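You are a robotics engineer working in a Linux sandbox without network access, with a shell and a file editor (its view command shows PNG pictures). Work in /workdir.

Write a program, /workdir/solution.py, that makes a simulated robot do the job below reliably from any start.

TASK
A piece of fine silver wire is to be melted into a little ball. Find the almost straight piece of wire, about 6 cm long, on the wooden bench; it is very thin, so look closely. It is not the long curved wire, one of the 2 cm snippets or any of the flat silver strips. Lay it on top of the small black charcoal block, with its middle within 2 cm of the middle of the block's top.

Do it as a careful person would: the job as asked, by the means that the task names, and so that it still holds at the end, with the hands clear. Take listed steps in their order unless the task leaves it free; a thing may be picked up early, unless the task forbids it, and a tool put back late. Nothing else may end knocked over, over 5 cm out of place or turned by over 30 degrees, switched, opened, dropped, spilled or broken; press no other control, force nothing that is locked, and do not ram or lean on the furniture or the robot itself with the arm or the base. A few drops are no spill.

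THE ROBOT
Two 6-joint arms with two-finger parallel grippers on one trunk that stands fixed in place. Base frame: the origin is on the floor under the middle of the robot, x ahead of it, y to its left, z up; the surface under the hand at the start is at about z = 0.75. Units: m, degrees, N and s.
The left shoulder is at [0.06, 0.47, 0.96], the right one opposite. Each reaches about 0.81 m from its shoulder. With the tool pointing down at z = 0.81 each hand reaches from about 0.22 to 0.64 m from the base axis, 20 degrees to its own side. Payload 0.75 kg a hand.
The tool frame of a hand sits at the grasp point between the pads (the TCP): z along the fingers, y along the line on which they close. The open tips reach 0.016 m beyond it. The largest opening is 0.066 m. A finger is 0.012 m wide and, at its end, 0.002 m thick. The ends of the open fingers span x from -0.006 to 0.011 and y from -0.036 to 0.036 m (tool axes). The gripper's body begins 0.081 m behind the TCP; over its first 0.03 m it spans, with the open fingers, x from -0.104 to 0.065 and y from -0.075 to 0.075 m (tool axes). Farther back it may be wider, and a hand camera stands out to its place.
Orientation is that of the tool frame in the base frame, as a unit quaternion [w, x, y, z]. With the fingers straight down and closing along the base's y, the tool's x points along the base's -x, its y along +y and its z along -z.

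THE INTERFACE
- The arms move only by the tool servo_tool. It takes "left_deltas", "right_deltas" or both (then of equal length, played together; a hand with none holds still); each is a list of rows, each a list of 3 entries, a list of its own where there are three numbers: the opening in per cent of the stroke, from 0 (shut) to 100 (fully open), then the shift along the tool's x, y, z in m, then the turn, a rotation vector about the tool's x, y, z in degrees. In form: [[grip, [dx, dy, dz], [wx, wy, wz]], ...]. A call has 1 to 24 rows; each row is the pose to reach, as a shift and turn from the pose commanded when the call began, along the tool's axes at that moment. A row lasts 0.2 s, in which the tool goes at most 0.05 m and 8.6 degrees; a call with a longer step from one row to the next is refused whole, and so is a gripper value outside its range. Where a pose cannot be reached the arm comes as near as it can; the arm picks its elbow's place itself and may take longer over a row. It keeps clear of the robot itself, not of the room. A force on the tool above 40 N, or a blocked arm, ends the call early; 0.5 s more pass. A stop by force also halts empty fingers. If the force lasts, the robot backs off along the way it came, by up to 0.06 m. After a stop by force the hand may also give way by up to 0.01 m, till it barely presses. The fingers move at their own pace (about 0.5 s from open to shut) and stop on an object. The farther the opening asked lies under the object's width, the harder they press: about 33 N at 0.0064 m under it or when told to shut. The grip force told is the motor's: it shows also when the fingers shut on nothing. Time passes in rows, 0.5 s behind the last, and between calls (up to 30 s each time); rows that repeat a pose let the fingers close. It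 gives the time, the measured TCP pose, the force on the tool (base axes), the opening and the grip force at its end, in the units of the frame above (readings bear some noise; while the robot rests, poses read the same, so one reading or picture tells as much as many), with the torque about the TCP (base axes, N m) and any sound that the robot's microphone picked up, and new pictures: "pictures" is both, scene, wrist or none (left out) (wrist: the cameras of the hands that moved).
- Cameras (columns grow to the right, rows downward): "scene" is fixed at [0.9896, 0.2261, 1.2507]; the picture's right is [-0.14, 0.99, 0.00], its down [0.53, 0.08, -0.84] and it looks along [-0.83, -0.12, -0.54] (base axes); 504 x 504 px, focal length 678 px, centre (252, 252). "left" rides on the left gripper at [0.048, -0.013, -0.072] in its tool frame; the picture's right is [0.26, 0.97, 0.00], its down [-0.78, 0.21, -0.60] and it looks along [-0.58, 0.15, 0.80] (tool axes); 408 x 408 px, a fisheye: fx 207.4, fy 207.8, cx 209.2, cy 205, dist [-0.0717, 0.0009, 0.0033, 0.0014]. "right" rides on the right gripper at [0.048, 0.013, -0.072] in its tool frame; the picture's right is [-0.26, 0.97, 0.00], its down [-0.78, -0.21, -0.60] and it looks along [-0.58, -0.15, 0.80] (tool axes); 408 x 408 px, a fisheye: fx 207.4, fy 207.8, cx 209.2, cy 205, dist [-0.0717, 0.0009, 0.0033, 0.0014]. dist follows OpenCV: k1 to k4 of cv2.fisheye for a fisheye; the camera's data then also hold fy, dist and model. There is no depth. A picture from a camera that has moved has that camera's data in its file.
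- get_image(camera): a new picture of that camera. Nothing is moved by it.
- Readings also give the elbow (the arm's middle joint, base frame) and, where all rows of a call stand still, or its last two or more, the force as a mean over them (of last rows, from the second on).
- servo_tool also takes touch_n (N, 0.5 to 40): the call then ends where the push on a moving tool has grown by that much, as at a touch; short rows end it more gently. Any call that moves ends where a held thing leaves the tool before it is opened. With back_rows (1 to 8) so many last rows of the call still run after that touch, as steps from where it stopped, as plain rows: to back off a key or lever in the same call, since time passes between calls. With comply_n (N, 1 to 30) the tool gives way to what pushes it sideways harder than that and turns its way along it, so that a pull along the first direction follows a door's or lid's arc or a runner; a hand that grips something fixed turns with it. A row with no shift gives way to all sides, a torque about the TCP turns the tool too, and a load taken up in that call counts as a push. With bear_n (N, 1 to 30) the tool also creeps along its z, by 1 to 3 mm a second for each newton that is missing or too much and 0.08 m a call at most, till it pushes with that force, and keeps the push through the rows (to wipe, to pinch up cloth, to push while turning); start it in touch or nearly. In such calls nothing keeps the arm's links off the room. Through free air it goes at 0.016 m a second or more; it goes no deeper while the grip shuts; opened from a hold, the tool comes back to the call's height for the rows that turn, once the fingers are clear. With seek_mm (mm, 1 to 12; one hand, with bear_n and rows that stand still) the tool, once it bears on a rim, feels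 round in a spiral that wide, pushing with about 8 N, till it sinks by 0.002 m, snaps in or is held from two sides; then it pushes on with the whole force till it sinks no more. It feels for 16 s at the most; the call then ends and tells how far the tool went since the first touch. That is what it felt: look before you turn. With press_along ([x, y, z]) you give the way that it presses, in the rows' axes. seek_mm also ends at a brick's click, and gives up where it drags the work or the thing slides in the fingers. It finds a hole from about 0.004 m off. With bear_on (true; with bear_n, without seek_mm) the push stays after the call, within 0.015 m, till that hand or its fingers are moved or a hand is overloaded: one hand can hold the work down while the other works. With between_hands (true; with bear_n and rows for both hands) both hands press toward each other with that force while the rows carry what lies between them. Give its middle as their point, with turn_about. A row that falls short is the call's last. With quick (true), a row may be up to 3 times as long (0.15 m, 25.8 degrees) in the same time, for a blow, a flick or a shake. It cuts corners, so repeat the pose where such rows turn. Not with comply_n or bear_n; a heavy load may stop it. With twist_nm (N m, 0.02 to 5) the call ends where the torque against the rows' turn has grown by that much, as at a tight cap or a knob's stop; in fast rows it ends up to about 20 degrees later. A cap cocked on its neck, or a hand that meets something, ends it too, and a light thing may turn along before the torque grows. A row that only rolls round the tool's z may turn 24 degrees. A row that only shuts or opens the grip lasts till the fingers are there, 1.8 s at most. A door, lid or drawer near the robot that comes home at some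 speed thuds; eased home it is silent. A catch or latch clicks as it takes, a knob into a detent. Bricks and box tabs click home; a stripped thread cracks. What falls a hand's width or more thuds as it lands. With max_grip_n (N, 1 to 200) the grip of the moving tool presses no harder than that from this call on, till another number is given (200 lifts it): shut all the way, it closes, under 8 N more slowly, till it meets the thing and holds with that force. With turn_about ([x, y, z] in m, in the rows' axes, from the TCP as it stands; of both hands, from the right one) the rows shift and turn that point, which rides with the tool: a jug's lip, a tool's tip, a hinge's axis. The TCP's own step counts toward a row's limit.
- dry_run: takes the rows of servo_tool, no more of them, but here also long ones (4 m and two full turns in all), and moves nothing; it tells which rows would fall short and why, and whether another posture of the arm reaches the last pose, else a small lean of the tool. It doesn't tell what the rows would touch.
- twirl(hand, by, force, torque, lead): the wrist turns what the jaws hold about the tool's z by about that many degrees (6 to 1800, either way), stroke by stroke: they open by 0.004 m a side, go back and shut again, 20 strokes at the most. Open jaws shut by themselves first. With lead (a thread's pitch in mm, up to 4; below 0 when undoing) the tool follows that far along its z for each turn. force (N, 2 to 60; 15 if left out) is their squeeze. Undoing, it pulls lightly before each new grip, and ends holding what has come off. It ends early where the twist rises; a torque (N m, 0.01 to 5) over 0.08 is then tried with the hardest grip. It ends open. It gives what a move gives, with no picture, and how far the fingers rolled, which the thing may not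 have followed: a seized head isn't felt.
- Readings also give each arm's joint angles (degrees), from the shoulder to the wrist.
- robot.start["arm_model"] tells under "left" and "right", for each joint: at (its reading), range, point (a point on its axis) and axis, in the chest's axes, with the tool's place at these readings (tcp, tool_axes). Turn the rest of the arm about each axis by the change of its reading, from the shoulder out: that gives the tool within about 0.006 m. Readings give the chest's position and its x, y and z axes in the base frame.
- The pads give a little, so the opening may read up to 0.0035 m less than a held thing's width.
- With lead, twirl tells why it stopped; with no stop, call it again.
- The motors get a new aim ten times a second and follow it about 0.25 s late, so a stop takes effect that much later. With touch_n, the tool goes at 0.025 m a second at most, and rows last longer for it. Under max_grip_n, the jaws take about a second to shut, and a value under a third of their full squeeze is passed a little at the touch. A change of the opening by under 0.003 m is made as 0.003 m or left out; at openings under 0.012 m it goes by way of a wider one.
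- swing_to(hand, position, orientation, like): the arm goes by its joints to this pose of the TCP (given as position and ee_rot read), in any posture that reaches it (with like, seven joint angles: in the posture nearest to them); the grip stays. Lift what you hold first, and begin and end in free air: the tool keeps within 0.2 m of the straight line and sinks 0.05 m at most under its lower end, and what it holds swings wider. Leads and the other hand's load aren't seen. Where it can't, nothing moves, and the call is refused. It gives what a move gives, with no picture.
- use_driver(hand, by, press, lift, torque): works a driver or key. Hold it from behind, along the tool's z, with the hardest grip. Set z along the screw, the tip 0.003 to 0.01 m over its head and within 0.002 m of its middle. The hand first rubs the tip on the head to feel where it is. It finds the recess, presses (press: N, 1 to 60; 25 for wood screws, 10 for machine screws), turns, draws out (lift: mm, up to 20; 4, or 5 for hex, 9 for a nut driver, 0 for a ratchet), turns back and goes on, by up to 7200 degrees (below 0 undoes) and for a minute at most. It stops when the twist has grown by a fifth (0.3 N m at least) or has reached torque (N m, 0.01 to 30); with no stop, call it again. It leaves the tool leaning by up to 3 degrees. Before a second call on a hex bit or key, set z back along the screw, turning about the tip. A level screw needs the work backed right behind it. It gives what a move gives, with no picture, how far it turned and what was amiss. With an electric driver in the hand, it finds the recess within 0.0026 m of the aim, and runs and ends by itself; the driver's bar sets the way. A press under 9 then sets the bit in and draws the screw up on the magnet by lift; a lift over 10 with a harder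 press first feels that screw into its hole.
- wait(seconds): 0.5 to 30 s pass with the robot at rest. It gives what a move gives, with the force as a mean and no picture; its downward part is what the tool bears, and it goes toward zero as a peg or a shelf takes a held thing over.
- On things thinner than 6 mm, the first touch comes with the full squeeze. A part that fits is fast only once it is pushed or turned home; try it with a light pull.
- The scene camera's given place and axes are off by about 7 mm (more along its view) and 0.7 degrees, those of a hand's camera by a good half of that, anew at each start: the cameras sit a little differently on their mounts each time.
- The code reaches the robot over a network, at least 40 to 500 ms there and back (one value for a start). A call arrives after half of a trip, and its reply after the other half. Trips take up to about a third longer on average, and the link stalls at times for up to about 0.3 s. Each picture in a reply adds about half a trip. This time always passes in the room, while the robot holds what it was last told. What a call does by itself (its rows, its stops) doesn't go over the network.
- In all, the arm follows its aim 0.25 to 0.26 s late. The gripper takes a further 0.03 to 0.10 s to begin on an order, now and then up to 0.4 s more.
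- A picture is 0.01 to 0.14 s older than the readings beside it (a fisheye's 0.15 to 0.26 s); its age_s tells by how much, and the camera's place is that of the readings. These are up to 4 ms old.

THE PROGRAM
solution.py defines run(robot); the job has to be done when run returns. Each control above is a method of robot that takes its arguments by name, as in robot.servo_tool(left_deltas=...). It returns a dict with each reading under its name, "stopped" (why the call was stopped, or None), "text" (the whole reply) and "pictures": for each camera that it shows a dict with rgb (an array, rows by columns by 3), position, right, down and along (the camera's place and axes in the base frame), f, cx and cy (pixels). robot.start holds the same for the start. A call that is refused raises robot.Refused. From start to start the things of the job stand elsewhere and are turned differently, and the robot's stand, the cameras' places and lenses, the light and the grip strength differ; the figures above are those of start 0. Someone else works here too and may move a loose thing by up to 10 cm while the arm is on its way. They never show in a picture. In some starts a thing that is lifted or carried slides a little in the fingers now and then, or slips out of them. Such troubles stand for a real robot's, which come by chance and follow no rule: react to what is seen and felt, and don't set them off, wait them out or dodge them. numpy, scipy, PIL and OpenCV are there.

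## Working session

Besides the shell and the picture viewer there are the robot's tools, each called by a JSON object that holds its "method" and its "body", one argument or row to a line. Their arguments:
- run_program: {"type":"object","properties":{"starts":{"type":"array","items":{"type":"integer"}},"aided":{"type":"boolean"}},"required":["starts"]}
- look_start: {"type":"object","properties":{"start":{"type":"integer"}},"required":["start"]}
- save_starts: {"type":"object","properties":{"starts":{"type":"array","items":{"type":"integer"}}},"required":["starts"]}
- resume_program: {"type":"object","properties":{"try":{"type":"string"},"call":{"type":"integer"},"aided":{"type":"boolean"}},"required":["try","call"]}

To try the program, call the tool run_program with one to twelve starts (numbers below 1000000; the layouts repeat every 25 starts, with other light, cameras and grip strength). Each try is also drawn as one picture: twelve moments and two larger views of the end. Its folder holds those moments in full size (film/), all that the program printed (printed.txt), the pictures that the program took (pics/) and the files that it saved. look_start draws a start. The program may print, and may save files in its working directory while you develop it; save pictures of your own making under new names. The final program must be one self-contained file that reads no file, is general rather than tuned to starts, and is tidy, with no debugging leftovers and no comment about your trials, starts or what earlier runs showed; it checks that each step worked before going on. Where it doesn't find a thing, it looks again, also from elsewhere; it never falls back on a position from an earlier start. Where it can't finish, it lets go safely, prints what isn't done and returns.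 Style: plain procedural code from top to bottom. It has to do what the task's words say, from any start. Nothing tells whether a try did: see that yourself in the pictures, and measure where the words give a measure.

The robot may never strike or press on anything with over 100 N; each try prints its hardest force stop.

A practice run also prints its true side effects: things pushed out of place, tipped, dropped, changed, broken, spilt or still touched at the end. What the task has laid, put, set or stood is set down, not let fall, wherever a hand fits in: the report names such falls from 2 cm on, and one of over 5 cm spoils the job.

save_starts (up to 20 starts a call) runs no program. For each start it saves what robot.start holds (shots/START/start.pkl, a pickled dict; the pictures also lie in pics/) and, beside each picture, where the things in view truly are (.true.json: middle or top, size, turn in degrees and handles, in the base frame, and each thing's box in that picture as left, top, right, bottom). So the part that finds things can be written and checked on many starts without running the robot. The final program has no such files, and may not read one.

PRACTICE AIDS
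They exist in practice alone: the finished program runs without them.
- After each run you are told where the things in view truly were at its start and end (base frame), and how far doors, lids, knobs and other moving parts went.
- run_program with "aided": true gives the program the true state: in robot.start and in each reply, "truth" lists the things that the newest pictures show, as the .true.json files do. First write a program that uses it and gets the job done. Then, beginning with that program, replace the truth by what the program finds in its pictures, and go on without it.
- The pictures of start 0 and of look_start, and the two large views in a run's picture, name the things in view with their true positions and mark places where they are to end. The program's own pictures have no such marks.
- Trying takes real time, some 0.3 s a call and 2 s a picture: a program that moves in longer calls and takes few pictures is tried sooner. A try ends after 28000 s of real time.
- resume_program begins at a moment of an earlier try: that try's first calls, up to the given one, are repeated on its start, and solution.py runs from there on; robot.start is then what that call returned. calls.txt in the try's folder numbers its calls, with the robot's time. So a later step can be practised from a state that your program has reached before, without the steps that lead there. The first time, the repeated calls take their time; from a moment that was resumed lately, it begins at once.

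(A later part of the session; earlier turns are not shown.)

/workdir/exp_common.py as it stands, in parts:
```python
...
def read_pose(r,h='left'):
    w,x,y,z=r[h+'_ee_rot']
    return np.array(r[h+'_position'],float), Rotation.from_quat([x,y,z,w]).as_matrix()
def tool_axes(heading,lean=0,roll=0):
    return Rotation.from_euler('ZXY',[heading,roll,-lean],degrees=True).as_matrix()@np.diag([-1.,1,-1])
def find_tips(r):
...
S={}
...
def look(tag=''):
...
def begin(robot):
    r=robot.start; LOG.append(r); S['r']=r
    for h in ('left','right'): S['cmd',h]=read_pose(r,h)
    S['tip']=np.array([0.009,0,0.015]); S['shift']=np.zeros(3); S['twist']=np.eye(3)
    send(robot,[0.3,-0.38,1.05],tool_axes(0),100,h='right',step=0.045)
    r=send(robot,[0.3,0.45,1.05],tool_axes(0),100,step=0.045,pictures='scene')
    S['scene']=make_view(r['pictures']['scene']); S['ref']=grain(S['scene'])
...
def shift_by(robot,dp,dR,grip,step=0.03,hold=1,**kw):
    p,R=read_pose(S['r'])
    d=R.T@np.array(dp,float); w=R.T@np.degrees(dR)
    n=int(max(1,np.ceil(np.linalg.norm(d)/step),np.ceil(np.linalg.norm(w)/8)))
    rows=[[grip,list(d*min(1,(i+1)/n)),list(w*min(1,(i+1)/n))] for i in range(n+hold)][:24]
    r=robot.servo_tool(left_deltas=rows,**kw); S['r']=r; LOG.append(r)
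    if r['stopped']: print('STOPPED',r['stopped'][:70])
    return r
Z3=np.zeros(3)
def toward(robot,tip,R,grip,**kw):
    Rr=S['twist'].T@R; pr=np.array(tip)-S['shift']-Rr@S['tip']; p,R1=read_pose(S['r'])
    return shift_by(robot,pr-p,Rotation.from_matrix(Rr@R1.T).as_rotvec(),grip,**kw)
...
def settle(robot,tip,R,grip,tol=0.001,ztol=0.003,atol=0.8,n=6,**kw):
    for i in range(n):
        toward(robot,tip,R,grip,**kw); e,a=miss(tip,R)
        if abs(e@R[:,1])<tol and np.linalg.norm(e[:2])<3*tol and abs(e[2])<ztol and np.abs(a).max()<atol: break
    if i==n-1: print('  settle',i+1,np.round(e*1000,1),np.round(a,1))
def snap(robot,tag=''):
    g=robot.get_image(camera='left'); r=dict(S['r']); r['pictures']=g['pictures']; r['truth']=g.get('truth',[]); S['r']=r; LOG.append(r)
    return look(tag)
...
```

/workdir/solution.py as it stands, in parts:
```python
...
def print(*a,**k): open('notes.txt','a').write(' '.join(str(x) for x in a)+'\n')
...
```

```bash
cd /workdir; for d in runs/025_*; do head -22 $d/notes.txt | sed 's/  */ /g' | cut -c1-200;  cat $d/res.txt | sed 's/[" ]//g' | cut -c1-350; done
```

```text
look survey 307 347 shift [-11.8 -6.1 9.9] twist [ 1.4 -7.7 -4.2] tip [0.413 0.0386 0.9411]
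edge [ 0.24163369 -0.00066481]
stroke [-0. 1.] 10 tip [346.9 124.9 751.3] tool -57.3 wire [0.355 0.12 0.75 ] -65.5 rel -1.3 -1.6 gap 0.0038 [11. -9. 9.]
stroke [-0. 1.] 10 tip [347. 124.2 751.5] tool -46.9 wire [0.355 0.12 0.75 ] -59.5 rel -2.1 -1.1 gap 0.0035 [ 10. -12. 8.]
stroke [-1. 1.] 10 tip [348. 125.1 751.7] tool -36.9 wire [0.355 0.12 0.752] -38.5 rel -2.6 -1.6 gap 0.0035 [ 12. -12. 6.]
stroke [-11. -11.] 0 tip [336.9 120.4 751.5] tool -36.1 wire [0.348 0.116 0.75 ] -51.5 rel -0.2 1.5 gap 0.0038 [-7. 13. 7.]
stroke [-12. -9.] 0 tip [324.1 111.3 751.7] tool -36.5 wire [0.348 0.116 0.75 ] -51.5 rel 0.7 17.2 gap 0.0038 [-6. 13. 5.]
stroke [-11. -10.] 0 tip [313.6 102.9 751.6] tool -36.4 wire [0.348 0.116 0.75 ] -51.5 rel 0.6 30.7 gap 0.0038 [-7. 16. 6.]
stroke [-11. -10.] 0 tip [301.2 92.6 751.9] tool -36.4 wire [0.348 0.116 0.75 ] -51.5 rel 0.3 46.8 gap 0.0038 [-7. 15. 7.]
stroke [-12. -10.] 0 tip [290.3 83.5 752.1] tool -36.4 wire [0.348 0.116 0.75 ] -51.5 rel 0.0 61.0 gap 0.0038 [-7. 16. 6.]
stroke [-12. -9.] 0 tip [274.3 71.8 751.9] tool -36.7 wire [0.348 0.116 0.75 ] -51.5 rel 0.7 80.8 gap 0.0035 [-7. 13. 6.]
stroke [-11. -10.] 0 tip [264.7 62.6 752.2] tool -36.6 wire [0.348 0.116 0.75 ] -51.5 rel -0.4 94.0 gap 0.0035 [-6. 14. 5.]
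stroke [-12. -9.] 0 tip [256.1 54.9 752.5] tool -36.4 wire [0.348 0.116 0.75 ] -51.5 rel -1.1 105.5 gap 0.0038 [-5. 16. 6.]
stroke [-12. -9.] 0 tip [243.8 45.9 752.5] tool -36.4 wire [0.348 0.116 0.75 ] -51.5 rel -0.5 120.8 gap 0.0038 [-4. 16. 6.]
stroke [-12. -9.] 0 tip [226.9 36. 750.2] tool -36.3 wire [0.348 0.116 0.75 ] -51.5 rel 2.3 140.2 gap 0.0035 [-5. 10. 5.]
stroke [-11. -11.] 0 tip [218.9 25.7 746. ] tool -36.5 wire [0.348 0.116 0.75 ] -51.5 rel -0.8 152.8 gap 0.0035 [-4. 13. 9.]
stroke [-12. -9.] 0 tip [219.7 21.6 745.6] tool -36.7 wire [0.348 0.116 0.75 ] -51.5 rel -4.5 154.8 gap 0.0035 [ 2. 21. 7.]
stroke [-14. -7.] 0 tip [219.3 19.2 746.2] tool -36.7 wire [0.348 0.116 0.75 ] -51.5 rel -6.1 156.6 gap 0.0035 [ 6. 24. 9.]
stroke [-14. -6.] 0 tip [219.2 18.8 746.4] tool -36.7 wire [0.348 0.116 0.75 ] -51.5 rel -6.4 156.9 gap 0.0035 [ 7. 24. 8.]
stroke [-14. -6.] 0 tip [218.8 18.6 746.5] tool -36.7 wire [0.348 0.116 0.75 ] -51.5 rel -6.3 157.3 gap 0.0035 [ 8. 22. 8.]
stroke [-14. -6.] 0 tip [218.8 18.3 746.6] tool -36.9 wire [0.348 0.116 0.75 ] -51.5 rel -6.5 157.5 gap 0.0035 [10. 21. 9.]
stroke [-14. -6.] 0 tip [218.7 18.1 746.7] tool -36.9 wire [0.348 0.116 0.75 ] -51.5 rel -6.6 157.7 gap 0.0035 [10. 20. 8.]
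{end:far,u:0.17098215600123257,hd:-51.5}
look survey 331 347 shift [10.7 10. 1.9] twist [ 0.7 2.4 -0.1] tip [0.4299 0.0602 0.9301]
edge [0.25415085 0.00384902]
stroke [0. 2.] 10 tip [341.9 199. 751.2] tool -57.9 wire [0.338 0.201 0.75 ] -65.5 rel -0.8 0.2 gap 0.0039 [-4. 4. 2.]
stroke [0. 2.] 10 tip [341.6 199.2 751.1] tool -47.9 wire [0.338 0.201 0.75 ] -62.5 rel -0.5 0.4 gap 0.0039 [-8. 7. 9.]
stroke [0. 1.] 10 tip [341.8 199.8 750.9] tool -37.9 wire [0.339 0.202 0.75 ] -51.5 rel -0.2 1.4 gap 0.0039 [-3. 3. 6.]
stroke [-0. 1.] 10 tip [342.8 198. 751. ] tool -28.0 wire [0.338 0.202 0.75 ] -42.5 rel -2.8 1.4 gap 0.0039 [-2. 1. 4.]
stroke [-12. -9.] 0 tip [340.4 194.5 751.3] tool -27.4 wire [0.336 0.199 0.75 ] -36.5 rel -2.5 2.3 gap 0.0028 [10. 4. 8.]
stroke [-10. -11.] 0 tip [327.7 181.5 751.1] tool -27.5 wire [0.326 0.186 0.75 ] -25.5 rel 0.4 3.9 gap 0.0035 [8. 0. 5.]
stroke [ -6. -13.] 0 tip [316.6 170.2 751.1] tool -27.4 wire [0.319 0.173 0.75 ] -25.5 rel 4.9 4.1 gap 0.0037 [-6. 13. 6.]
stroke [ -4. -15.] 0 tip [310.3 155.6 751.1] tool -27.5 wire [0.313 0.159 0.75 ] -25.5 rel 4.9 4.8 gap 0.0035 [-9. 16. 9.]
stroke [ -4. -15.] 0 tip [306.5 140.5 751.1] tool -27.5 wire [0.306 0.145 0.75 ] -26.5 rel 1.4 4.4 gap 0.0037 [-8. 15. 8.]
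stroke [ -6. -14.] 0 tip [301.9 127.2 750.9] tool -27.5 wire [0.3 0.133 0.75 ] -27.5 rel -0.5 5.0 gap 0.0037 [-7. 16. 8.]
stroke [ -8. -13.] 0 tip [292.6 112.5 750.6] tool -27.6 wire [0.292 0.118 0.75 ] -26.5 rel 0.8 5.3 gap 0.0037 [-2. 5. 7.]
stroke [ -6. -14.] 0 tip [287.5 99.9 750.8] tool -27.7 wire [0.286 0.106 0.75 ] -27.5 rel -0.3 5.4 gap 0.0039 [-7. 14. 5.]
stroke [ -7. -13.] 0 tip [280.2 86.7 750.7] tool -27.7 wire [0.279 0.093 0.75 ] -27.5 rel -0.1 5.7 gap 0.0037 [-6. 14. 7.]
stroke [ -7. -12.] 0 tip [272.7 74.1 750.7] tool -27.7 wire [0.272 0.08 0.75 ] -27.5 rel 0.5 5.6 gap 0.0039 [-6. 14. 5.]
stroke [-4. -7.] 0 tip [270.8 67.8 750.6] tool -27.6 wire [0.27 0.075 0.75 ] -27.5 rel -0.2 6.7 gap 0.0037 [-6. 16. 5.]
stroke [-3. -5.] 0 tip [268.2 62.4 750.4] tool -27.6 wire [0.267 0.07 0.75 ] -27.5 rel -0.7 6.9 gap 0.0037 [-6. 17. 6.]
stroke [-2. -3.] 0 tip [267.2 59.8 750.6] tool -27.6 wire [0.266 0.067 0.75 ] -27.5 rel -0.5 6.5 gap 0.0035 [-5. 19. 8.]
stroke [-2. -2.] 0 tip [264.4 57.4 750.4] tool -27.5 wire [0.264 0.064 0.75 ] -27.5 rel 0.4 6.3 gap 0.0037 [-6. 16. 4.]
stroke [-0. 1.] 10 tip [264.2 56.7 750.3] tool -18.0 wire [0.263 0.063 0.75 ] -25.5 rel 0.0 5.7 gap 0.0032 [-0. 5. 6.]
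stroke [-0. 1.] 10 tip [263.9 54.8 750.7] tool -8.1 wire [0.262 0.061 0.75 ] -20.5 rel -0.0 5.4 gap 0.0037 [ 3. -5. 6.]
{held:true,lost:false,case:{pre:12,force:3,deep:6},tilt:0,u:19,hd:2,down:[11.5,0.0,9.6,5,0,0],shut:[0.2,6.0,7.4,4,1,2],stay:[0.2,6.4,7.4,4,1,7],up:[0.5,7.2,34.1,-9,29,27],wait:[0.5,7.3,35.5,-9,30,26],set:[0.5,6.6,8.5,4,3,24],open:[8.7,0.0,8.4,4,0,0]}
{held:true,lost:false,case:{pre:12,force:3,deep:11},tilt:0,u:19,hd:-2,down:[11.7,0.1,9.1,5,0,0],shut:[0.5,4.4,8.1,4,1,2],stay:[0.5,4.2,8.0,4,1,2],up:[0.5,4.4,34.6,-9,27,4],wait:[0.5,4.3,35.9,-9,29,4],set:[0.5,4.4,12.4,3,5,3],open:[9.0,0.1,12.2,4,-1,112]}
{held:false,lost:true,case:{pre:18,force:6,deep:11},tilt:70,u:16,hd:16,down:[10.3,0.1,2.5,15,-1,102],shut:[0.0,17.2,-0.1,7,-1,110],stay:[0.0,17.6,-0.2,8,-1,104],up:[0.0,17.7,26.0,-8,null,null]}
```

```bash
cd /workdir; cat > exp18.py <<'EOF'
def down(): return list(read_pose(S['r'])[1].T@[0,0,-1.])
def touch(robot,grip,press):
    for k in range(5):
        z=S['r']['left_position'][2]; r=shift_by(robot,Z3,Z3,grip,hold=5,bear_n=press,press_along=down())
        if z-r['left_position'][2]<0.00015 and r['left_contact_force'][2]>5: break
    return r
def trial(robot):
    begin(robot)
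    r=toward(robot,[0.42,0.05,0.93],tool_axes(-45,10),100,hold=3,pictures='wrist'); t=find_tips(r); S['tip']=t[0]-[0.005,0,0]; print('tips',t); look('survey')
    g=np.array([0.33,0.12,0.75])
    for hd,leans,rolls in ((20,(-30,-20,-12,-8,-5,-3,-1.5,0,1.5,3,5,8,12,20,30),(0,)),(-70,(0,),(-20,-12,-6,-3,0,3,6,12,20))):
      for lean in leans:
        for roll in rolls:
          R=tool_axes(hd,lean,roll)
          settle(robot,g+[0,0,0.012+abs(lean)*0.0001],R,3,step=0.01,tol=0.003,ztol=0.003,atol=0.7,n=4)
          if lean==leans[0] and roll==rolls[0]: snap(robot); settle(robot,g+[0,0,0.015],R,3,step=0.01,tol=0.003,ztol=0.003,atol=0.7,n=4)
          touch(robot,3,2); snap(robot,'probe'); S['r']['case']=(hd,lean,roll)
          shift_by(robot,[0,0,0.025],Z3,3,step=0.01)
EOF
cat vis.py exp_common.py exp18.py > solution.py
```

```text
(no output)
```

{"method": "run_program", "body": {
  "starts": [7]
}}

```text
start 7: the program ran to its end; ended at 310 s after 203 calls; force stops 0; side effects: none; picture: runs/026_start7/film.png
truly, at the start (base frame, m): short silver wire middle [0.337, 0.201, 0.75], turned -90.0 degrees; charcoal block middle [0.495, 0.158, 0.76], turned 25.0 degrees; soldering block middle [0.409, 0.556, 0.786], turned -69.0 degrees; third hand jaw middle [0.58, 0.439, 0.826], turned to -0.0 degrees (shut 0.0, open 10.0); long silver offcut middle [0.38, 0.331, 0.75], turned -90.0 degrees; short silver offcut middle [0.394, 0.328, 0.75], turned -90.0 degrees; brass tweezers arm middle [0.439, 0.327, 0.755], turned to -0.0 degrees (shut 0.0, open 4.0); brass tweezers middle [0.44, 0.321, 0.755], turned 46.0 degrees; soldering board middle [0.451, 0.565, 0.771], turned -90.0 degrees; third hand arm middle [0.59, 0.401, 0.818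], turned to 0.0 degrees (shut -25.0, open 50.0); silver bezel strip middle [0.328, 0.304, 0.751], turned -90.0 degrees; wire rack middle [0.443, 0.576, 0.757], turned -90.0 degrees; first silver bezel strip bend middle [0.336, 0.286, 0.75], turned to 0.0 degrees (shut 0.0, open 80.0); soldering pick middle [0.434, 0.277, 0.754], turned 43.0 degrees; third hand swivel middle [0.61, 0.371, 0.818], turned to 0.0 degrees (shut -80.0, open 80.0); second silver bezel strip bend middle [0.345, 0.27, 0.75], turned to 0.0 degrees (shut 0.0, open 80.0)
truly, at the end (base frame, m): short silver wire middle [0.337, 0.201, 0.75], turned -90.0 degrees; charcoal block middle [0.495, 0.158, 0.76], turned 25.0 degrees; second long silver wire bend middle [0.415, 0.129, 0.75], turned to -0.0 degrees (shut 0.0, open 80.0); first long silver wire bend middle [0.418, 0.164, 0.75], turned to -0.0 degrees (shut 0.0, open 80.0); long silver wire middle [0.403, 0.196, 0.75], turned -90.0 degrees; fourth silver bezel strip bend middle [0.358, 0.241, 0.752], turned to 0.0 degrees (shut 0.0, open 80.0); thin silver offcut middle [0.447, 0.186, 0.75], turned -90.0 degrees; third silver bezel strip bend middle [0.352, 0.254, 0.751], turned to 0.0 degrees (shut 0.0, open 80.0); second silver bezel strip bend middle [0.345, 0.27, 0.75], turned to 0.0 degrees (shut 0.0, open 80.0); first silver bezel strip bend middle [0.336, 0.286, 0.75], turned to 0.0 degrees (shut 0.0, open 80.0); soldering pick middle [0.434, 0.277, 0.754], turned 43.0 degrees; silver star plate middle [0.47, 0.215, 0.75], turned -90.0 degrees; silver bezel strip middle [0.328, 0.304, 0.751], turned -90.0 degrees; purple stone middle [0.466, 0.242, 0.752], turned -90.0 degrees; silver star plate middle [0.464, 0.243, 0.75], turned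 -90.0 degrees; brass tweezers middle [0.44, 0.321, 0.755], turned 46.0 degrees
truly, parts that move: third hand jaw turns from 0 (shut) to 10 (open) degrees: -0 at the start, -0 to -0 on the way, -0 at the end; brass tweezers arm turns from 0 (shut) to 4 (open) degrees: -0 at the start, -0 to -0 on the way, -0 at the end; third hand arm turns from -25 (shut) to 50 (open) degrees: 0 at the start, 0 to 0 on the way, 0 at the end; first silver bezel strip bend turns from 0 (shut) to 80 (open) degrees: 0 at the start, 0 to 0 on the way, 0 at the end; third hand swivel turns from -80 (shut) to 80 (open) degrees: 0 at the start, 0 to 0 on the way, 0 at the end; second silver bezel strip bend turns from 0 (shut) to 80 (open) degrees: 0 at the start, 0 to 0 on the way, 0 at the end; torch igniter button slides from 0 (shut) to 5 (open) mm: -0 at the start, -0 to -0 on the way, -0 at the end; torch gas knob turns from 0 (shut) to 120 (open) degrees: 0 at the start, 0 to 0 on the way, 0 at the end
tips (array([ 0.01109445, -0.00345978,  0.01533647]), np.float64(0.4889207030242062), np.float32(85.30241))
look survey 334 346 shift [10.7 10.1  1.9] twist [ 0.7  2.4 -0.1] tip [0.43   0.0609 0.9307]
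  settle 4 [-0.6  0.4  1. ] [ 0.1 -0.1 -0.1]
```

```bash
cd /workdir; ls; ls runs; cat runs/026_start7/printed.txt | head -80
```

```text
agg.py
cases.py
exp1.py
exp10.py
exp11.py
exp12.py
exp13.py
exp14.py
exp15.py
exp16.py
exp17.py
exp18.py
exp2.py
exp3.py
exp4.py
exp5.py
exp6.py
exp7.py
exp8.py
exp9.py
exp_common.py
pics
runs
shots
show.sh
solution.py
start0
t_arm.py
t_tips.py
tmp
tools.py
vis.py
002_start0
003_start2
004_start0
004_start2
005_start0
006_start0
007_start3
008_start3
009_start3
010_start7
011_start7
012_start7
013_start7
014_start2
014_start7
015_start3
015_start7
016_start28
016_start32
017_start28
017_start7
018_start28
018_start7
019_start10
019_start13
019_start2
019_start27
019_start3
019_start35
019_start38
019_start53
019_start57
019_start7
019_start8
019_start82
020_start2
020_start27
020_start28
020_start3
020_start38
020_start53
020_start57
020_start7
020_start8
021_start2
021_start27
021_start28
021_start3
021_start32
021_start38
021_start7
021_start8
022_start3
022_start7
023_start7
024_start3
024_start7
025_start2
025_start7
026_start7
tips (array([ 0.01109445, -0.00345978,  0.01533647]), np.float64(0.4889207030242062), np.float32(85.30241))
look survey 334 346 shift [10.7 10.1  1.9] twist [ 0.7  2.4 -0.1] tip [0.43   0.0609 0.9307]
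  settle 4 [-0.6  0.4  1. ] [ 0.1 -0.1 -0.1]
```

```bash
cd /workdir; cat vis.py; cat exp_common.py
```

```text
import numpy as np, cv2
from scipy.spatial.transform import Rotation
from scipy.optimize import least_squares
BENCH_Z=0.75
def turn(v): return Rotation.from_rotvec(v).as_matrix()
def make_view(p):
    axes=Rotation.from_matrix(np.array([p['right'],p['down'],p['along']],float).T).as_matrix()
    return dict(rgb=np.asarray(p['rgb']),at=np.array(p['position'],float),axes=axes,f=np.array([p['f'],p.get('fy',p['f'])]),
                c=np.array([p['cx'],p['cy']])-0.5,dist=np.array(p['dist']) if p.get('model')=='fisheye' else None)
def project(view,P):
    q=(P-view['at'])@view['axes']
    r=np.hypot(q[...,0],q[...,1])+1e-9
    th=np.arctan2(r,q[...,2])
    if view['dist'] is None: rad=np.tan(np.minimum(th,1.4))
    else: rad=th*np.polyval(np.r_[view['dist'][::-1],1],np.minimum(th,1.6)**2)
    return q[...,:2]*(rad/r)[...,None]*view['f']+view['c']
def rays(view,uv):
    m=(np.asarray(uv,float)-view['c'])/view['f']
    r=np.hypot(m[...,0],m[...,1])+1e-9
    if view['dist'] is None: th=np.arctan(r)
    else:
        th=r
        for _ in range(12): th=r/np.polyval(np.r_[view['dist'][::-1],1],np.minimum(th,1.6)**2)
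    return np.concatenate([m*(np.sin(th)/r)[...,None],np.cos(th)[...,None]],-1)@view['axes'].T
def sample(view,img,P,interp=cv2.INTER_LINEAR):
    uv=project(view,P).astype(np.float32)
    return cv2.remap(img,uv[...,0],uv[...,1],interp)
def grid(x0,x1,y0,y1,step,z=BENCH_Z):
    X,Y=np.meshgrid(np.arange(x0,x1,step),np.arange(y0,y1,step),indexing='ij')
    return np.dstack([X,Y,np.full_like(X,z)])
MAP=grid(0.2,0.75,-0.25,0.42,0.001)
def blur(a,s): return cv2.GaussianBlur(a,(0,0),s)
def disc(r): return cv2.getStructuringElement(cv2.MORPH_ELLIPSE,(2*r+1,2*r+1))
def wood_mask(view):
    lg=np.log(blur(view['rgb'].astype(np.float32),0.8)+4)
    feat=np.dstack([lg.mean(2),lg[...,0]-lg[...,2],lg[...,1]-(lg[...,0]+lg[...,2])/2])
    s=sample(view,feat,grid(0.3,0.58,-0.08,0.24,0.004)).reshape(-1,3)
    s=s[s[:,0]>np.percentile(s[:,0],90)-0.7]
    m=np.median(s,0)
    d=feat-m
    view['feat']=feat; view['wood_colour']=m
    return ((d[...,0]>-0.5)&(d[...,0]<0.5)&(np.abs(d[...,1])<0.3)&(np.abs(d[...,2])<0.08)).astype(np.uint8)
def grain(view):
    if 'wood' not in view: view['wood']=wood_mask(view)
    inner=cv2.erode(view['wood'],disc(2)).astype(np.float32)
    uv=project(view,MAP).astype(np.float32)
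    g=cv2.remap(view['feat'][...,0],uv[...,0],uv[...,1],cv2.INTER_LINEAR)
    m=(cv2.remap(inner,uv[...,0],uv[...,1],cv2.INTER_LINEAR)>0.99).astype(np.float32)
    d=MAP-view['at']; dist=np.linalg.norm(d,axis=2)
    m*=dist**2/np.abs(d[...,2])/view['f'][0]<0.0035
    sm=lambda a,s: blur(a*m,s)/(blur(m,s)+1e-4)
    h=sm(g,1.0)-sm(g,5.0)
    h=np.clip(h/np.sqrt(sm(h*h,8)+1e-5),-2,2)*m
    return h,m
def register(view,ref,reaches=(35,12,5,3),verbose=False):
    view=dict(view); at0,axes0=view['at'],view['axes']
    for reach in reaches:
        h,m=grain(view)
        half=24 if reach>8 else 16
        A=[];B=[];W=[]
        gx,gy=np.gradient(h)
        e=half+reach
        for i in range(e,h.shape[0]-e,16):
            for j in range(e,h.shape[1]-e,16):
                box=np.s_[i-half:i+half+1,j-half:j+half+1]
                if m[box].mean()<0.6 or ref[1][box].mean()<0.5: continue
                c=cv2.matchTemplate(ref[0][i-e:i+e+1,j-e:j+e+1],h[box],cv2.TM_CCORR)/np.sqrt((h[box]**2).sum()*h[box].size*0.8)
                a,b=np.unravel_index(c.argmax(),c.shape)
                if c[a,b]<0.3 or min(a,b)==0 or max(a,b)==2*reach: continue
                caa=2*c[a,b]-c[a-1,b]-c[a+1,b]+1e-6; cbb=2*c[a,b]-c[a,b-1]-c[a,b+1]+1e-6
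                da=(c[a+1,b]-c[a-1,b])/2/caa; db=(c[a,b+1]-c[a,b-1])/2/cbb
                A.append(MAP[i,j]); B.append(MAP[i,j,:2]+0.001*np.array([a+da-reach,b+db-reach])); W.append(np.sqrt([caa,cbb])*c[a,b])
        if len(A)<8: return None
        A=np.array(A);B=np.array(B);W=np.array(W); W/=np.median(W)
        local=(A-view['at'])@view['axes']
        def misses(x):
            d=local@(turn(x[3:])@axes0).T; at=at0+x[:3]
            return at[:2]+d[:,:2]*((BENCH_Z-at[2])/d[:,2:])-B
        x=np.r_[view['at']-at0,Rotation.from_matrix(view['axes']@axes0.T).as_rotvec()]
        for s in (reach*0.0004,reach*0.0002,max(reach*0.0001,0.0005)):
            x=least_squares(lambda x:np.r_[(misses(x)*W).ravel()/s,x[:3]/0.015,x[3:]/0.08],x,loss='cauchy',x_scale=[.01]*3+[.05]*3).x
        view['at']=at0+x[:3]; view['axes']=turn(x[3:])@axes0
        err=np.linalg.norm(misses(x),axis=1)
        view['agree']=int((err<0.0015).sum()); view['tried']=len(A)
        if verbose: print(reach,len(A),view['agree'],np.round(np.median(err)*1000,2),np.round(x[:3]*1000,1),np.round(np.degrees(x[3:]),2))
    return view

WIRE_LENGTH=0.058; WIRE_BOW=0.0024
STEP=0.0005
def unit(deg): return np.array([np.cos(np.radians(deg)),np.sin(np.radians(deg)),0.0])
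def line_evidence(view,centre,reach,heading,z=BENCH_Z):
    """rows across, columns along heading"""
    t=np.arange(-reach,reach+STEP/2,STEP)
    P=np.array([centre[0],centre[1],z])+t[:,None,None]*unit(heading+90)+t[None,:,None]*unit(heading)
    return P
def flat_view(view,centre,reach,z=BENCH_Z):
    t=np.arange(-reach,reach+STEP/2,STEP)
    P=np.array([centre[0],centre[1],z])+t[:,None,None]*unit(90)+t[None,:,None]*unit(0)
    lum=np.log(view['rgb'].astype(np.float32).mean(2)+6)
    if 'wood' not in view: view['wood']=wood_mask(view)
    ok=(view['feat'][...,0]>view['wood_colour'][0]-0.7).astype(np.float32)
    return sample(view,lum,P,cv2.INTER_CUBIC),sample(view,ok,P)
def wire_candidates(view,centre,reach,count=5,headings=np.arange(-90,90,2.5),dbg=None):
    L,ok=flat_view(view,centre,reach)
    n=L.shape[0]; mid=(n-1)/2
    pixel=np.linalg.norm(view['at']-[centre[0],centre[1],BENCH_Z])/view['f'][0]
    d=int(np.clip(round(1.7*pixel/STEP),3,5))
    found=[]
    best=np.full((n,n),-9,np.float32)
    for heading in headings:
        M=cv2.getRotationMatrix2D((mid,mid),float(heading),1)
        l=cv2.warpAffine(L,M,(n,n),flags=cv2.INTER_CUBIC,borderMode=cv2.BORDER_REPLICATE)
        m=cv2.warpAffine(ok,M,(n,n))
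        s=cv2.blur(l,(7,1)); a,b=np.roll(s,d,0),np.roll(s,-d,0)
        a2,b2=np.roll(s,d+3,0),np.roll(s,-d-3,0)
        lo=np.minimum(np.minimum(a,b),np.minimum(a2,b2)+0.04); hi=np.maximum(np.maximum(a,b),np.maximum(a2,b2)-0.04)
        e=np.maximum(lo-l,l-hi)
        e=cv2.dilate(e,np.ones((2,5),np.uint8))
        e=np.clip(e/0.2,0,1)*np.roll(m,d+3,0)*np.roll(m,-d-3,0)
        e=cv2.blur(e,(10,1))
        for side in (1,-1):
            def part(u,off=0): 
                return np.roll(e,(-int(round(side*WIRE_BOW*(2*u/WIRE_LENGTH)**2/STEP))+off,-int(round(u/STEP))),(0,1))
            parts=[part(u) for u in (np.arange(12)-5.5)*WIRE_LENGTH/12]
            thirds=[sum(parts[i:i+3])/3 for i in range(0,12,3)]
            on=0.5*sum(thirds)/4+0.5*np.minimum.reduce(thirds)
            beside=(np.roll(on,6,0)+np.roll(on,-6,0)+np.roll(on,9,0)+np.roll(on,-9,0))/4
            beyond=np.maximum(*[cv2.dilate((part(k*0.0335)+part(k*0.0385))/2,np.ones((3,1),np.uint8)) for k in (1,-1)])
            score=on-beside-0.5*np.maximum(beyond-beside,0)
            for _ in range(3):
                i,j=np.unravel_index(score.argmax(),score.shape)
                p=np.array([centre[0],centre[1],BENCH_Z])+(i-mid)*STEP*unit(heading+90)+(j-mid)*STEP*unit(heading)
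                found.append(dict(score=float(score[i,j]),at=p,heading=heading,side=side,on=float(on[i,j]),beyond=float(beyond[i,j])))
                score[max(i-8,0):i+8,max(j-60,0):j+60]=-9
    found.sort(key=lambda w:-w['score']); out=[]
    for w in found:
        if all(abs((w['at']-o['at'])@unit(o['heading']+90))>0.005 or np.linalg.norm(w['at']-o['at'])>0.04 for o in out): out.append(w)
        if len(out)==count: break
    return out

import pickle
LOG=[]
def read_pose(r,h='left'):
    w,x,y,z=r[h+'_ee_rot']
    return np.array(r[h+'_position'],float), Rotation.from_quat([x,y,z,w]).as_matrix()
def tool_axes(heading,lean=0,roll=0):
    return Rotation.from_euler('ZXY',[heading,roll,-lean],degrees=True).as_matrix()@np.diag([-1.,1,-1])
def find_tips(r):
    v=make_view(r['pictures']['left']); p,R=read_pose(r)
    v['at']=R.T@(v['at']-p); v['axes']=R.T@v['axes']
    lum=v['rgb'].astype('f4').mean(2); out=[]
    for k,a1,a2 in ((-1,171,93),(1,116,30.5)):
        c=project(v,np.array([0.009,k*0.033,0.015]))
        U,V=np.meshgrid(np.arange(-22,22.1,.5)+c[0],np.arange(-22,22.1,.5)+c[1])
        g=lambda o: cv2.remap(lum,(U+o[0]).astype('f4'),(V+o[1]).astype('f4'),cv2.INTER_LINEAR)
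        es=[]
        for a,sgn in ((a1,1),(a2,-1)):
            d=unit(a)[:2]; n=unit(a+90*sgn)[:2]
            es.append(np.maximum(sum(g(d*t+n)-g(d*t-n) for t in range(2,14))/12,0))
        s=np.sqrt(es[0]*es[1]); i=np.unravel_index(s.argmax(),s.shape); out.append((s[i],np.array([U[i],V[i]])))
    f=least_squares(lambda x:np.concatenate([project(v,x+[0,k*0.033,0])-b[1] for k,b in zip((-1,1),out)]),[0.009,0,0.015],x_scale=.001)
    return f.x,np.abs(f.fun).max(),min(o[0] for o in out)
S={}
def send(robot,p,R,grip,h='left',step=0.03,hold=1,n=1,**kw):
    p0,R0=S['cmd',h]; p=np.array(p,float)
    d=R0.T@(p-p0); w=Rotation.from_matrix(R0.T@R).as_rotvec(degrees=True)
    n=int(max(n,np.ceil(np.linalg.norm(d)/step),np.ceil(np.linalg.norm(w)/7)))
    rows=[[grip,list(d*min(1,(i+1)/n)),list(w*min(1,(i+1)/n))] for i in range(n+hold)]
    r=robot.servo_tool(**{h+'_deltas':rows},**kw)
    S['cmd',h]=(p,R); S['r']=r; LOG.append(r)
    if r['stopped']: print('STOPPED',r['stopped']); S['cmd',h]=read_pose(r,h)
    return r
def tip_now():
    p,R=read_pose(S['r'])
    return p+R@S['tip']+S['shift'],S['twist']@R
def look(tag=''):
    r=S['r']; v=make_view(r['pictures']['left']); p,R=read_pose(r)
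    tip=p+R@S['tip']; at=v['at']; axes=v['axes']
    v['at']=tip+S['shift']+S['twist']@(at-tip); v['axes']=S['twist']@axes
    w=register(v,S['ref'],(35,12,5,3) if not S.get('reg') else (14,5,3))
    if w is None: print('no registration'); return v
    S['reg']=True
    S['twist']=w['axes']@axes.T; S['shift']=w['at']+S['twist']@(tip-at)-tip
    r['view']=dict(at=w['at'],axes=w['axes']); r['tag']=tag
    if tag=='survey': print('look',tag,w['agree'],w['tried'],'shift',np.round(S['shift']*1000,1),'twist',np.round(Rotation.from_matrix(S['twist']).as_rotvec(degrees=True),1),'tip',np.round(tip_now()[0],4))
    return w
def goto(robot,tip,R,grip,rel=False,**kw):
    Rr=S['twist'].T@R; pr=np.array(tip)-S['shift']-Rr@S['tip']
    if rel:
        p,R1=read_pose(S['r']); pc,Rc=S['cmd','left']
        pr=pc+pr-p; Rr=Rr@R1.T@Rc
    return send(robot,pr,Rr,grip,**kw)
def begin(robot):
    r=robot.start; LOG.append(r); S['r']=r
    for h in ('left','right'): S['cmd',h]=read_pose(r,h)
    S['tip']=np.array([0.009,0,0.015]); S['shift']=np.zeros(3); S['twist']=np.eye(3)
    send(robot,[0.3,-0.38,1.05],tool_axes(0),100,h='right',step=0.045)
    r=send(robot,[0.3,0.45,1.05],tool_axes(0),100,step=0.045,pictures='scene')
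    S['scene']=make_view(r['pictures']['scene']); S['ref']=grain(S['scene'])
def truth_of(name):
    for r in LOG[::-1]:
        for t in r.get('truth',[]):
            if t['name']==name: return t
def shift_by(robot,dp,dR,grip,step=0.03,hold=1,**kw):
    p,R=read_pose(S['r'])
    d=R.T@np.array(dp,float); w=R.T@np.degrees(dR)
    n=int(max(1,np.ceil(np.linalg.norm(d)/step),np.ceil(np.linalg.norm(w)/8)))
    rows=[[grip,list(d*min(1,(i+1)/n)),list(w*min(1,(i+1)/n))] for i in range(n+hold)][:24]
    r=robot.servo_tool(left_deltas=rows,**kw); S['r']=r; LOG.append(r)
    if r['stopped']: print('STOPPED',r['stopped'][:70])
    return r
Z3=np.zeros(3)
def toward(robot,tip,R,grip,**kw):
    Rr=S['twist'].T@R; pr=np.array(tip)-S['shift']-Rr@S['tip']; p,R1=read_pose(S['r'])
    return shift_by(robot,pr-p,Rotation.from_matrix(Rr@R1.T).as_rotvec(),grip,**kw)
def miss(tip,R):
    t,Rt=tip_now(); return t-tip,Rotation.from_matrix(Rt@R.T).as_rotvec(degrees=True)
def settle(robot,tip,R,grip,tol=0.001,ztol=0.003,atol=0.8,n=6,**kw):
    for i in range(n):
        toward(robot,tip,R,grip,**kw); e,a=miss(tip,R)
        if abs(e@R[:,1])<tol and np.linalg.norm(e[:2])<3*tol and abs(e[2])<ztol and np.abs(a).max()<atol: break
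    if i==n-1: print('  settle',i+1,np.round(e*1000,1),np.round(a,1))
def snap(robot,tag=''):
    g=robot.get_image(camera='left'); r=dict(S['r']); r['pictures']=g['pictures']; r['truth']=g.get('truth',[]); S['r']=r; LOG.append(r)
    return look(tag)
def wire_truth(r):
    return [(t['centre'],t['yaw'],t['tilt'],t['foot_top_z']) for t in r.get('truth',[]) if t['name']=='short silver wire']
def run(robot):
    try: trial(robot)
    finally: pickle.dump(LOG,open('log.pkl','wb'))
```

```bash
cd /workdir; cat exp15.py cases.py exp18.py tools.py agg.py
```

```text
import json
def st(r):
    w=wire_truth(r)
    return [round(r['left_finger_gap']*1000,1),r['left_finger_force'],round(r['left_position'][2]*1000-750,1),round(r['left_contact_force'][2]),round(w[0][0][2]*1000-750) if w else None,w[0][2] if w else None]
def down(): return list(read_pose(S['r'])[1].T@[0,0,-1.])
def touch(robot,grip,press):
    for k in range(4):
        z=S['r']['left_position'][2]; r=shift_by(robot,Z3,Z3,grip,hold=5,bear_n=press,press_along=down())
        if z-r['left_position'][2]<0.00025 and r['left_contact_force'][2]>5: break
    return r
def note(**a): open('res.txt','a').write(json.dumps(a,default=float)+'\n')
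def print(*a,**k): open('notes.txt','a').write(' '.join(str(x) for x in a)+'\n')
GRIP={12:18,8:12,6:9,4:6,2:3}
def trial(robot):
    begin(robot)
    rng=np.random.default_rng(int(S['scene']['rgb'].sum())+SEED)
    r=toward(robot,[0.42,0.05,0.93],tool_axes(-45,10),100,hold=3,pictures='wrist'); t=find_tips(r); S['tip']=corner=t[0]; look('survey')
    off=None
    for n in range(TRIES):
        t=truth_of('short silver wire'); c=np.array(t['centre'],float); flipped=t['tilt']>90
        hd=(t['yaw']+(-23.5 if flipped else 23.5)+150)%180-150
        case=choose(rng,n,flipped)
        lean=case.get('lean',0); S['tip']=corner-([0.005,0,0] if abs(lean)<6 else [0,0,0] if lean>0 else [0.01,0,0])
        at=c+(0 if off is None else off)
        toward(robot,[at[0],at[1],0.80],tool_axes(hd,lean),60,max_grip_n=200)
        settle(robot,[at[0],at[1],0.78],tool_axes(hd,lean),60,tol=0.005,ztol=0.006,atol=4); v=snap(robot,'hover')
        w=wire_candidates(v,at,0.055,1,hd+np.arange(-8,9,1.))[0]
        if w['score']<0.3 or np.linalg.norm(w['at']-at)>0.035: note(end='no wire'); return
        at=w['at']; hd=w['heading']; off=at-c
        u=case.get('along',0)/1000
        g=at+unit(hd)*u+unit(hd+90)*(w['side']*WIRE_BOW*(2*u/WIRE_LENGTH)**2)
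        R=tool_axes(hd+w['side']*np.degrees(8*WIRE_BOW/WIRE_LENGTH**2*u),lean,-w['side']*case.get('roll',0))
        pre=GRIP[case['pre']]; wide=pre if case['pre']>=6 else 18
        settle(robot,[g[0],g[1],0.765],R,wide,step=0.01); snap(robot,'low')
        settle(robot,[g[0],g[1],0.755],R,wide,step=0.005)
        r=touch(robot,wide,1); out=dict(case=case,tilt=t['tilt'],side=w['side'],touch=st(r))
        e,a=miss(np.array([g[0],g[1],0.75]),R); out['off']=[round(x,1) for x in (1000*e@unit(hd),1000*e@unit(hd+90)*w['side'],-w['side']*a@unit(hd),a@unit(hd+90))]
        if wide!=pre: r=shift_by(robot,Z3,Z3,pre,hold=2); r=touch(robot,pre,1); out['cage']=st(r)
        P=case['press']
        if P>1: r=shift_by(robot,Z3,Z3,pre,hold=8,bear_n=P,press_along=down()); out['press']=st(r)
        r=shift_by(robot,Z3,Z3,0,hold=0,max_grip_n=case['force']); out['shut']=st(r)
        if case.get('post'): r=shift_by(robot,Z3,Z3,0,hold=6,bear_n=case['post'],press_along=down()); out['post']=st(r)
        if P>1 or case.get('post'): r=shift_by(robot,Z3,Z3,0,hold=6,bear_n=1,press_along=down()); out['ease']=st(r)
        r=shift_by(robot,[0,0,0.010],Z3,0,step=0.005,hold=0); out['lift']=st(r)
        r=shift_by(robot,[0,0,0.03],Z3,0,step=0.007,hold=0); out['up']=st(r)
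        wt=wire_truth(r); held=bool(wt and wt[0][0][2]>0.757)
        if held:
            r=robot.wait(seconds=3); S['r']=dict(S['r'],**r); out['wait']=st(r)
            settle(robot,[g[0],g[1],0.757],R,0,step=0.005,tol=0.003,atol=3)
            touch(robot,0,1)
            r=shift_by(robot,Z3,Z3,9,hold=1,max_grip_n=200); out['open']=st(r)
            r=shift_by(robot,[0,0,0.04],Z3,9,step=0.01,hold=1)
        r=shift_by(robot,Z3,Z3,60,hold=0)
        if not wire_truth(r):
            r=robot.get_image(camera='left'); LOG.append(r)
        lost=not wire_truth(r) or wire_truth(r)[0][0][2]<0.7
        note(held=held,lost=bool(lost),**out)
        if lost: return
        for x in LOG[:-3]: x.pop('pictures',None)
SEED=3; TRIES=16
def choose(rng,n,flipped):
    pre,force=[(12,6),(12,3),(18,6),(18,200)][rng.integers(4)]
    return dict(pre=pre,force=force,deep=int(rng.choice([6,11])))
def down(): return list(read_pose(S['r'])[1].T@[0,0,-1.])
def touch(robot,grip,press):
    for k in range(5):
        z=S['r']['left_position'][2]; r=shift_by(robot,Z3,Z3,grip,hold=5,bear_n=press,press_along=down())
        if z-r['left_position'][2]<0.00015 and r['left_contact_force'][2]>5: break
    return r
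def trial(robot):
    begin(robot)
    r=toward(robot,[0.42,0.05,0.93],tool_axes(-45,10),100,hold=3,pictures='wrist'); t=find_tips(r); S['tip']=t[0]-[0.005,0,0]; print('tips',t); look('survey')
    g=np.array([0.33,0.12,0.75])
    for hd,leans,rolls in ((20,(-30,-20,-12,-8,-5,-3,-1.5,0,1.5,3,5,8,12,20,30),(0,)),(-70,(0,),(-20,-12,-6,-3,0,3,6,12,20))):
      for lean in leans:
        for roll in rolls:
          R=tool_axes(hd,lean,roll)
          settle(robot,g+[0,0,0.012+abs(lean)*0.0001],R,3,step=0.01,tol=0.003,ztol=0.003,atol=0.7,n=4)
          if lean==leans[0] and roll==rolls[0]: snap(robot); settle(robot,g+[0,0,0.015],R,3,step=0.01,tol=0.003,ztol=0.003,atol=0.7,n=4)
          touch(robot,3,2); snap(robot,'probe'); S['r']['case']=(hd,lean,roll)
          shift_by(robot,[0,0,0.025],Z3,3,step=0.01)
import json,pickle,numpy as np,cv2
def truth(s):
    out={}
    for c in ['scene','left','right']:
        for t in json.load(open(f'shots/{s}/pics/000_{c}.true.json'))['things']:
            out.setdefault(t['name'],t)
    return out
def load(s): return pickle.load(open(f'shots/{s}/start.pkl','rb'))
def save(n,rgb): cv2.imwrite(n,np.ascontiguousarray(rgb[...,::-1]) if rgb.ndim==3 else rgb)
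def project(p,P):
    P=np.asarray(P,float); d=P-p['position']
    x=d@p['right']; y=d@p['down']; z=d@p['along']
    if p.get('model')=='fisheye':
        r=np.hypot(x,y)+1e-12; th=np.arctan2(r,z); k=p['dist']; t2=th*th
        td=th*(1+t2*(k[0]+t2*(k[1]+t2*(k[2]+t2*k[3]))))
        return p['cx']+p['f']*td*x/r, p['cy']+p['fy']*td*y/r
    return p['cx']+p['f']*x/z, p['cy']+p.get('fy',p['f'])*y/z
def top(p,x0,x1,y0,y1,res,z=0.75):
    X,Y=np.meshgrid(np.arange(x1,x0,-res),np.arange(y1,y0,-res),indexing='ij')
    u,v=project(p,np.dstack([X,Y,X*0+z]))
    return cv2.remap(p['rgb'],(u-.5).astype('f4'),(v-.5).astype('f4'),cv2.INTER_CUBIC)
def sheet(ims,n,name,scale=1):
    ims=[cv2.resize(np.ascontiguousarray(i if i.ndim==3 else np.dstack([i]*3)),None,fx=scale,fy=scale,interpolation=cv2.INTER_CUBIC) for i in ims]
    H=max(i.shape[0] for i in ims); W=max(i.shape[1] for i in ims)
    ims=[np.pad(i,((0,H-i.shape[0]),(0,W-i.shape[1]),(0,0))) for i in ims]
    while len(ims)%n: ims.append(ims[0]*0)
    save(name,np.vstack([np.hstack(ims[i:i+n]) for i in range(0,len(ims),n)]))
def log(run): return pickle.load(open(f'runs/{run}/log.pkl','rb'))
import sys,glob,json,collections
def rows(*runs):
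    out=[]
    for run in runs:
        for d in sorted(glob.glob(f'runs/{run}_*/res.txt')):
            for l in open(d):
                r=json.loads(l); r['start']=d.split('start')[1].split('/')[0]; r['run']=run
                if 'case' in r: out.append(r)
    return out
def table(R,key):
    T=collections.defaultdict(lambda:[0,0,0])
    for r in R: t=T[key(r)]; t[0]+=1; t[1]+=r['held']; t[2]+=r['lost']
    print('  '.join('%s n%d H%d L%d;'%(k,*T[k]) for k in sorted(T,key=str)))
def line(r):
    f=lambda s:'%s/%s z%s F%s w%s t%s'%tuple(s)
    return ' '.join([r['start'],''.join('%s%s '%(k[:3],v) for k,v in r['case'].items()),'t%d'%r['tilt']]+['|%s %s'%(k[:2],f(r[k])) for k in r if isinstance(r[k],list) and len(r[k])==6 and k not in('wait','open','touch','cage')]+['HELD'*r['held']+'LOST'*r['lost']])
if __name__=='__main__':
    R=rows(*sys.argv[1:])
    for k in R[0]['case']: print(k,end=': '); table(R,lambda r:r['case'].get(k))
    print('start',end=': '); table(R,lambda r:r['start'])
```

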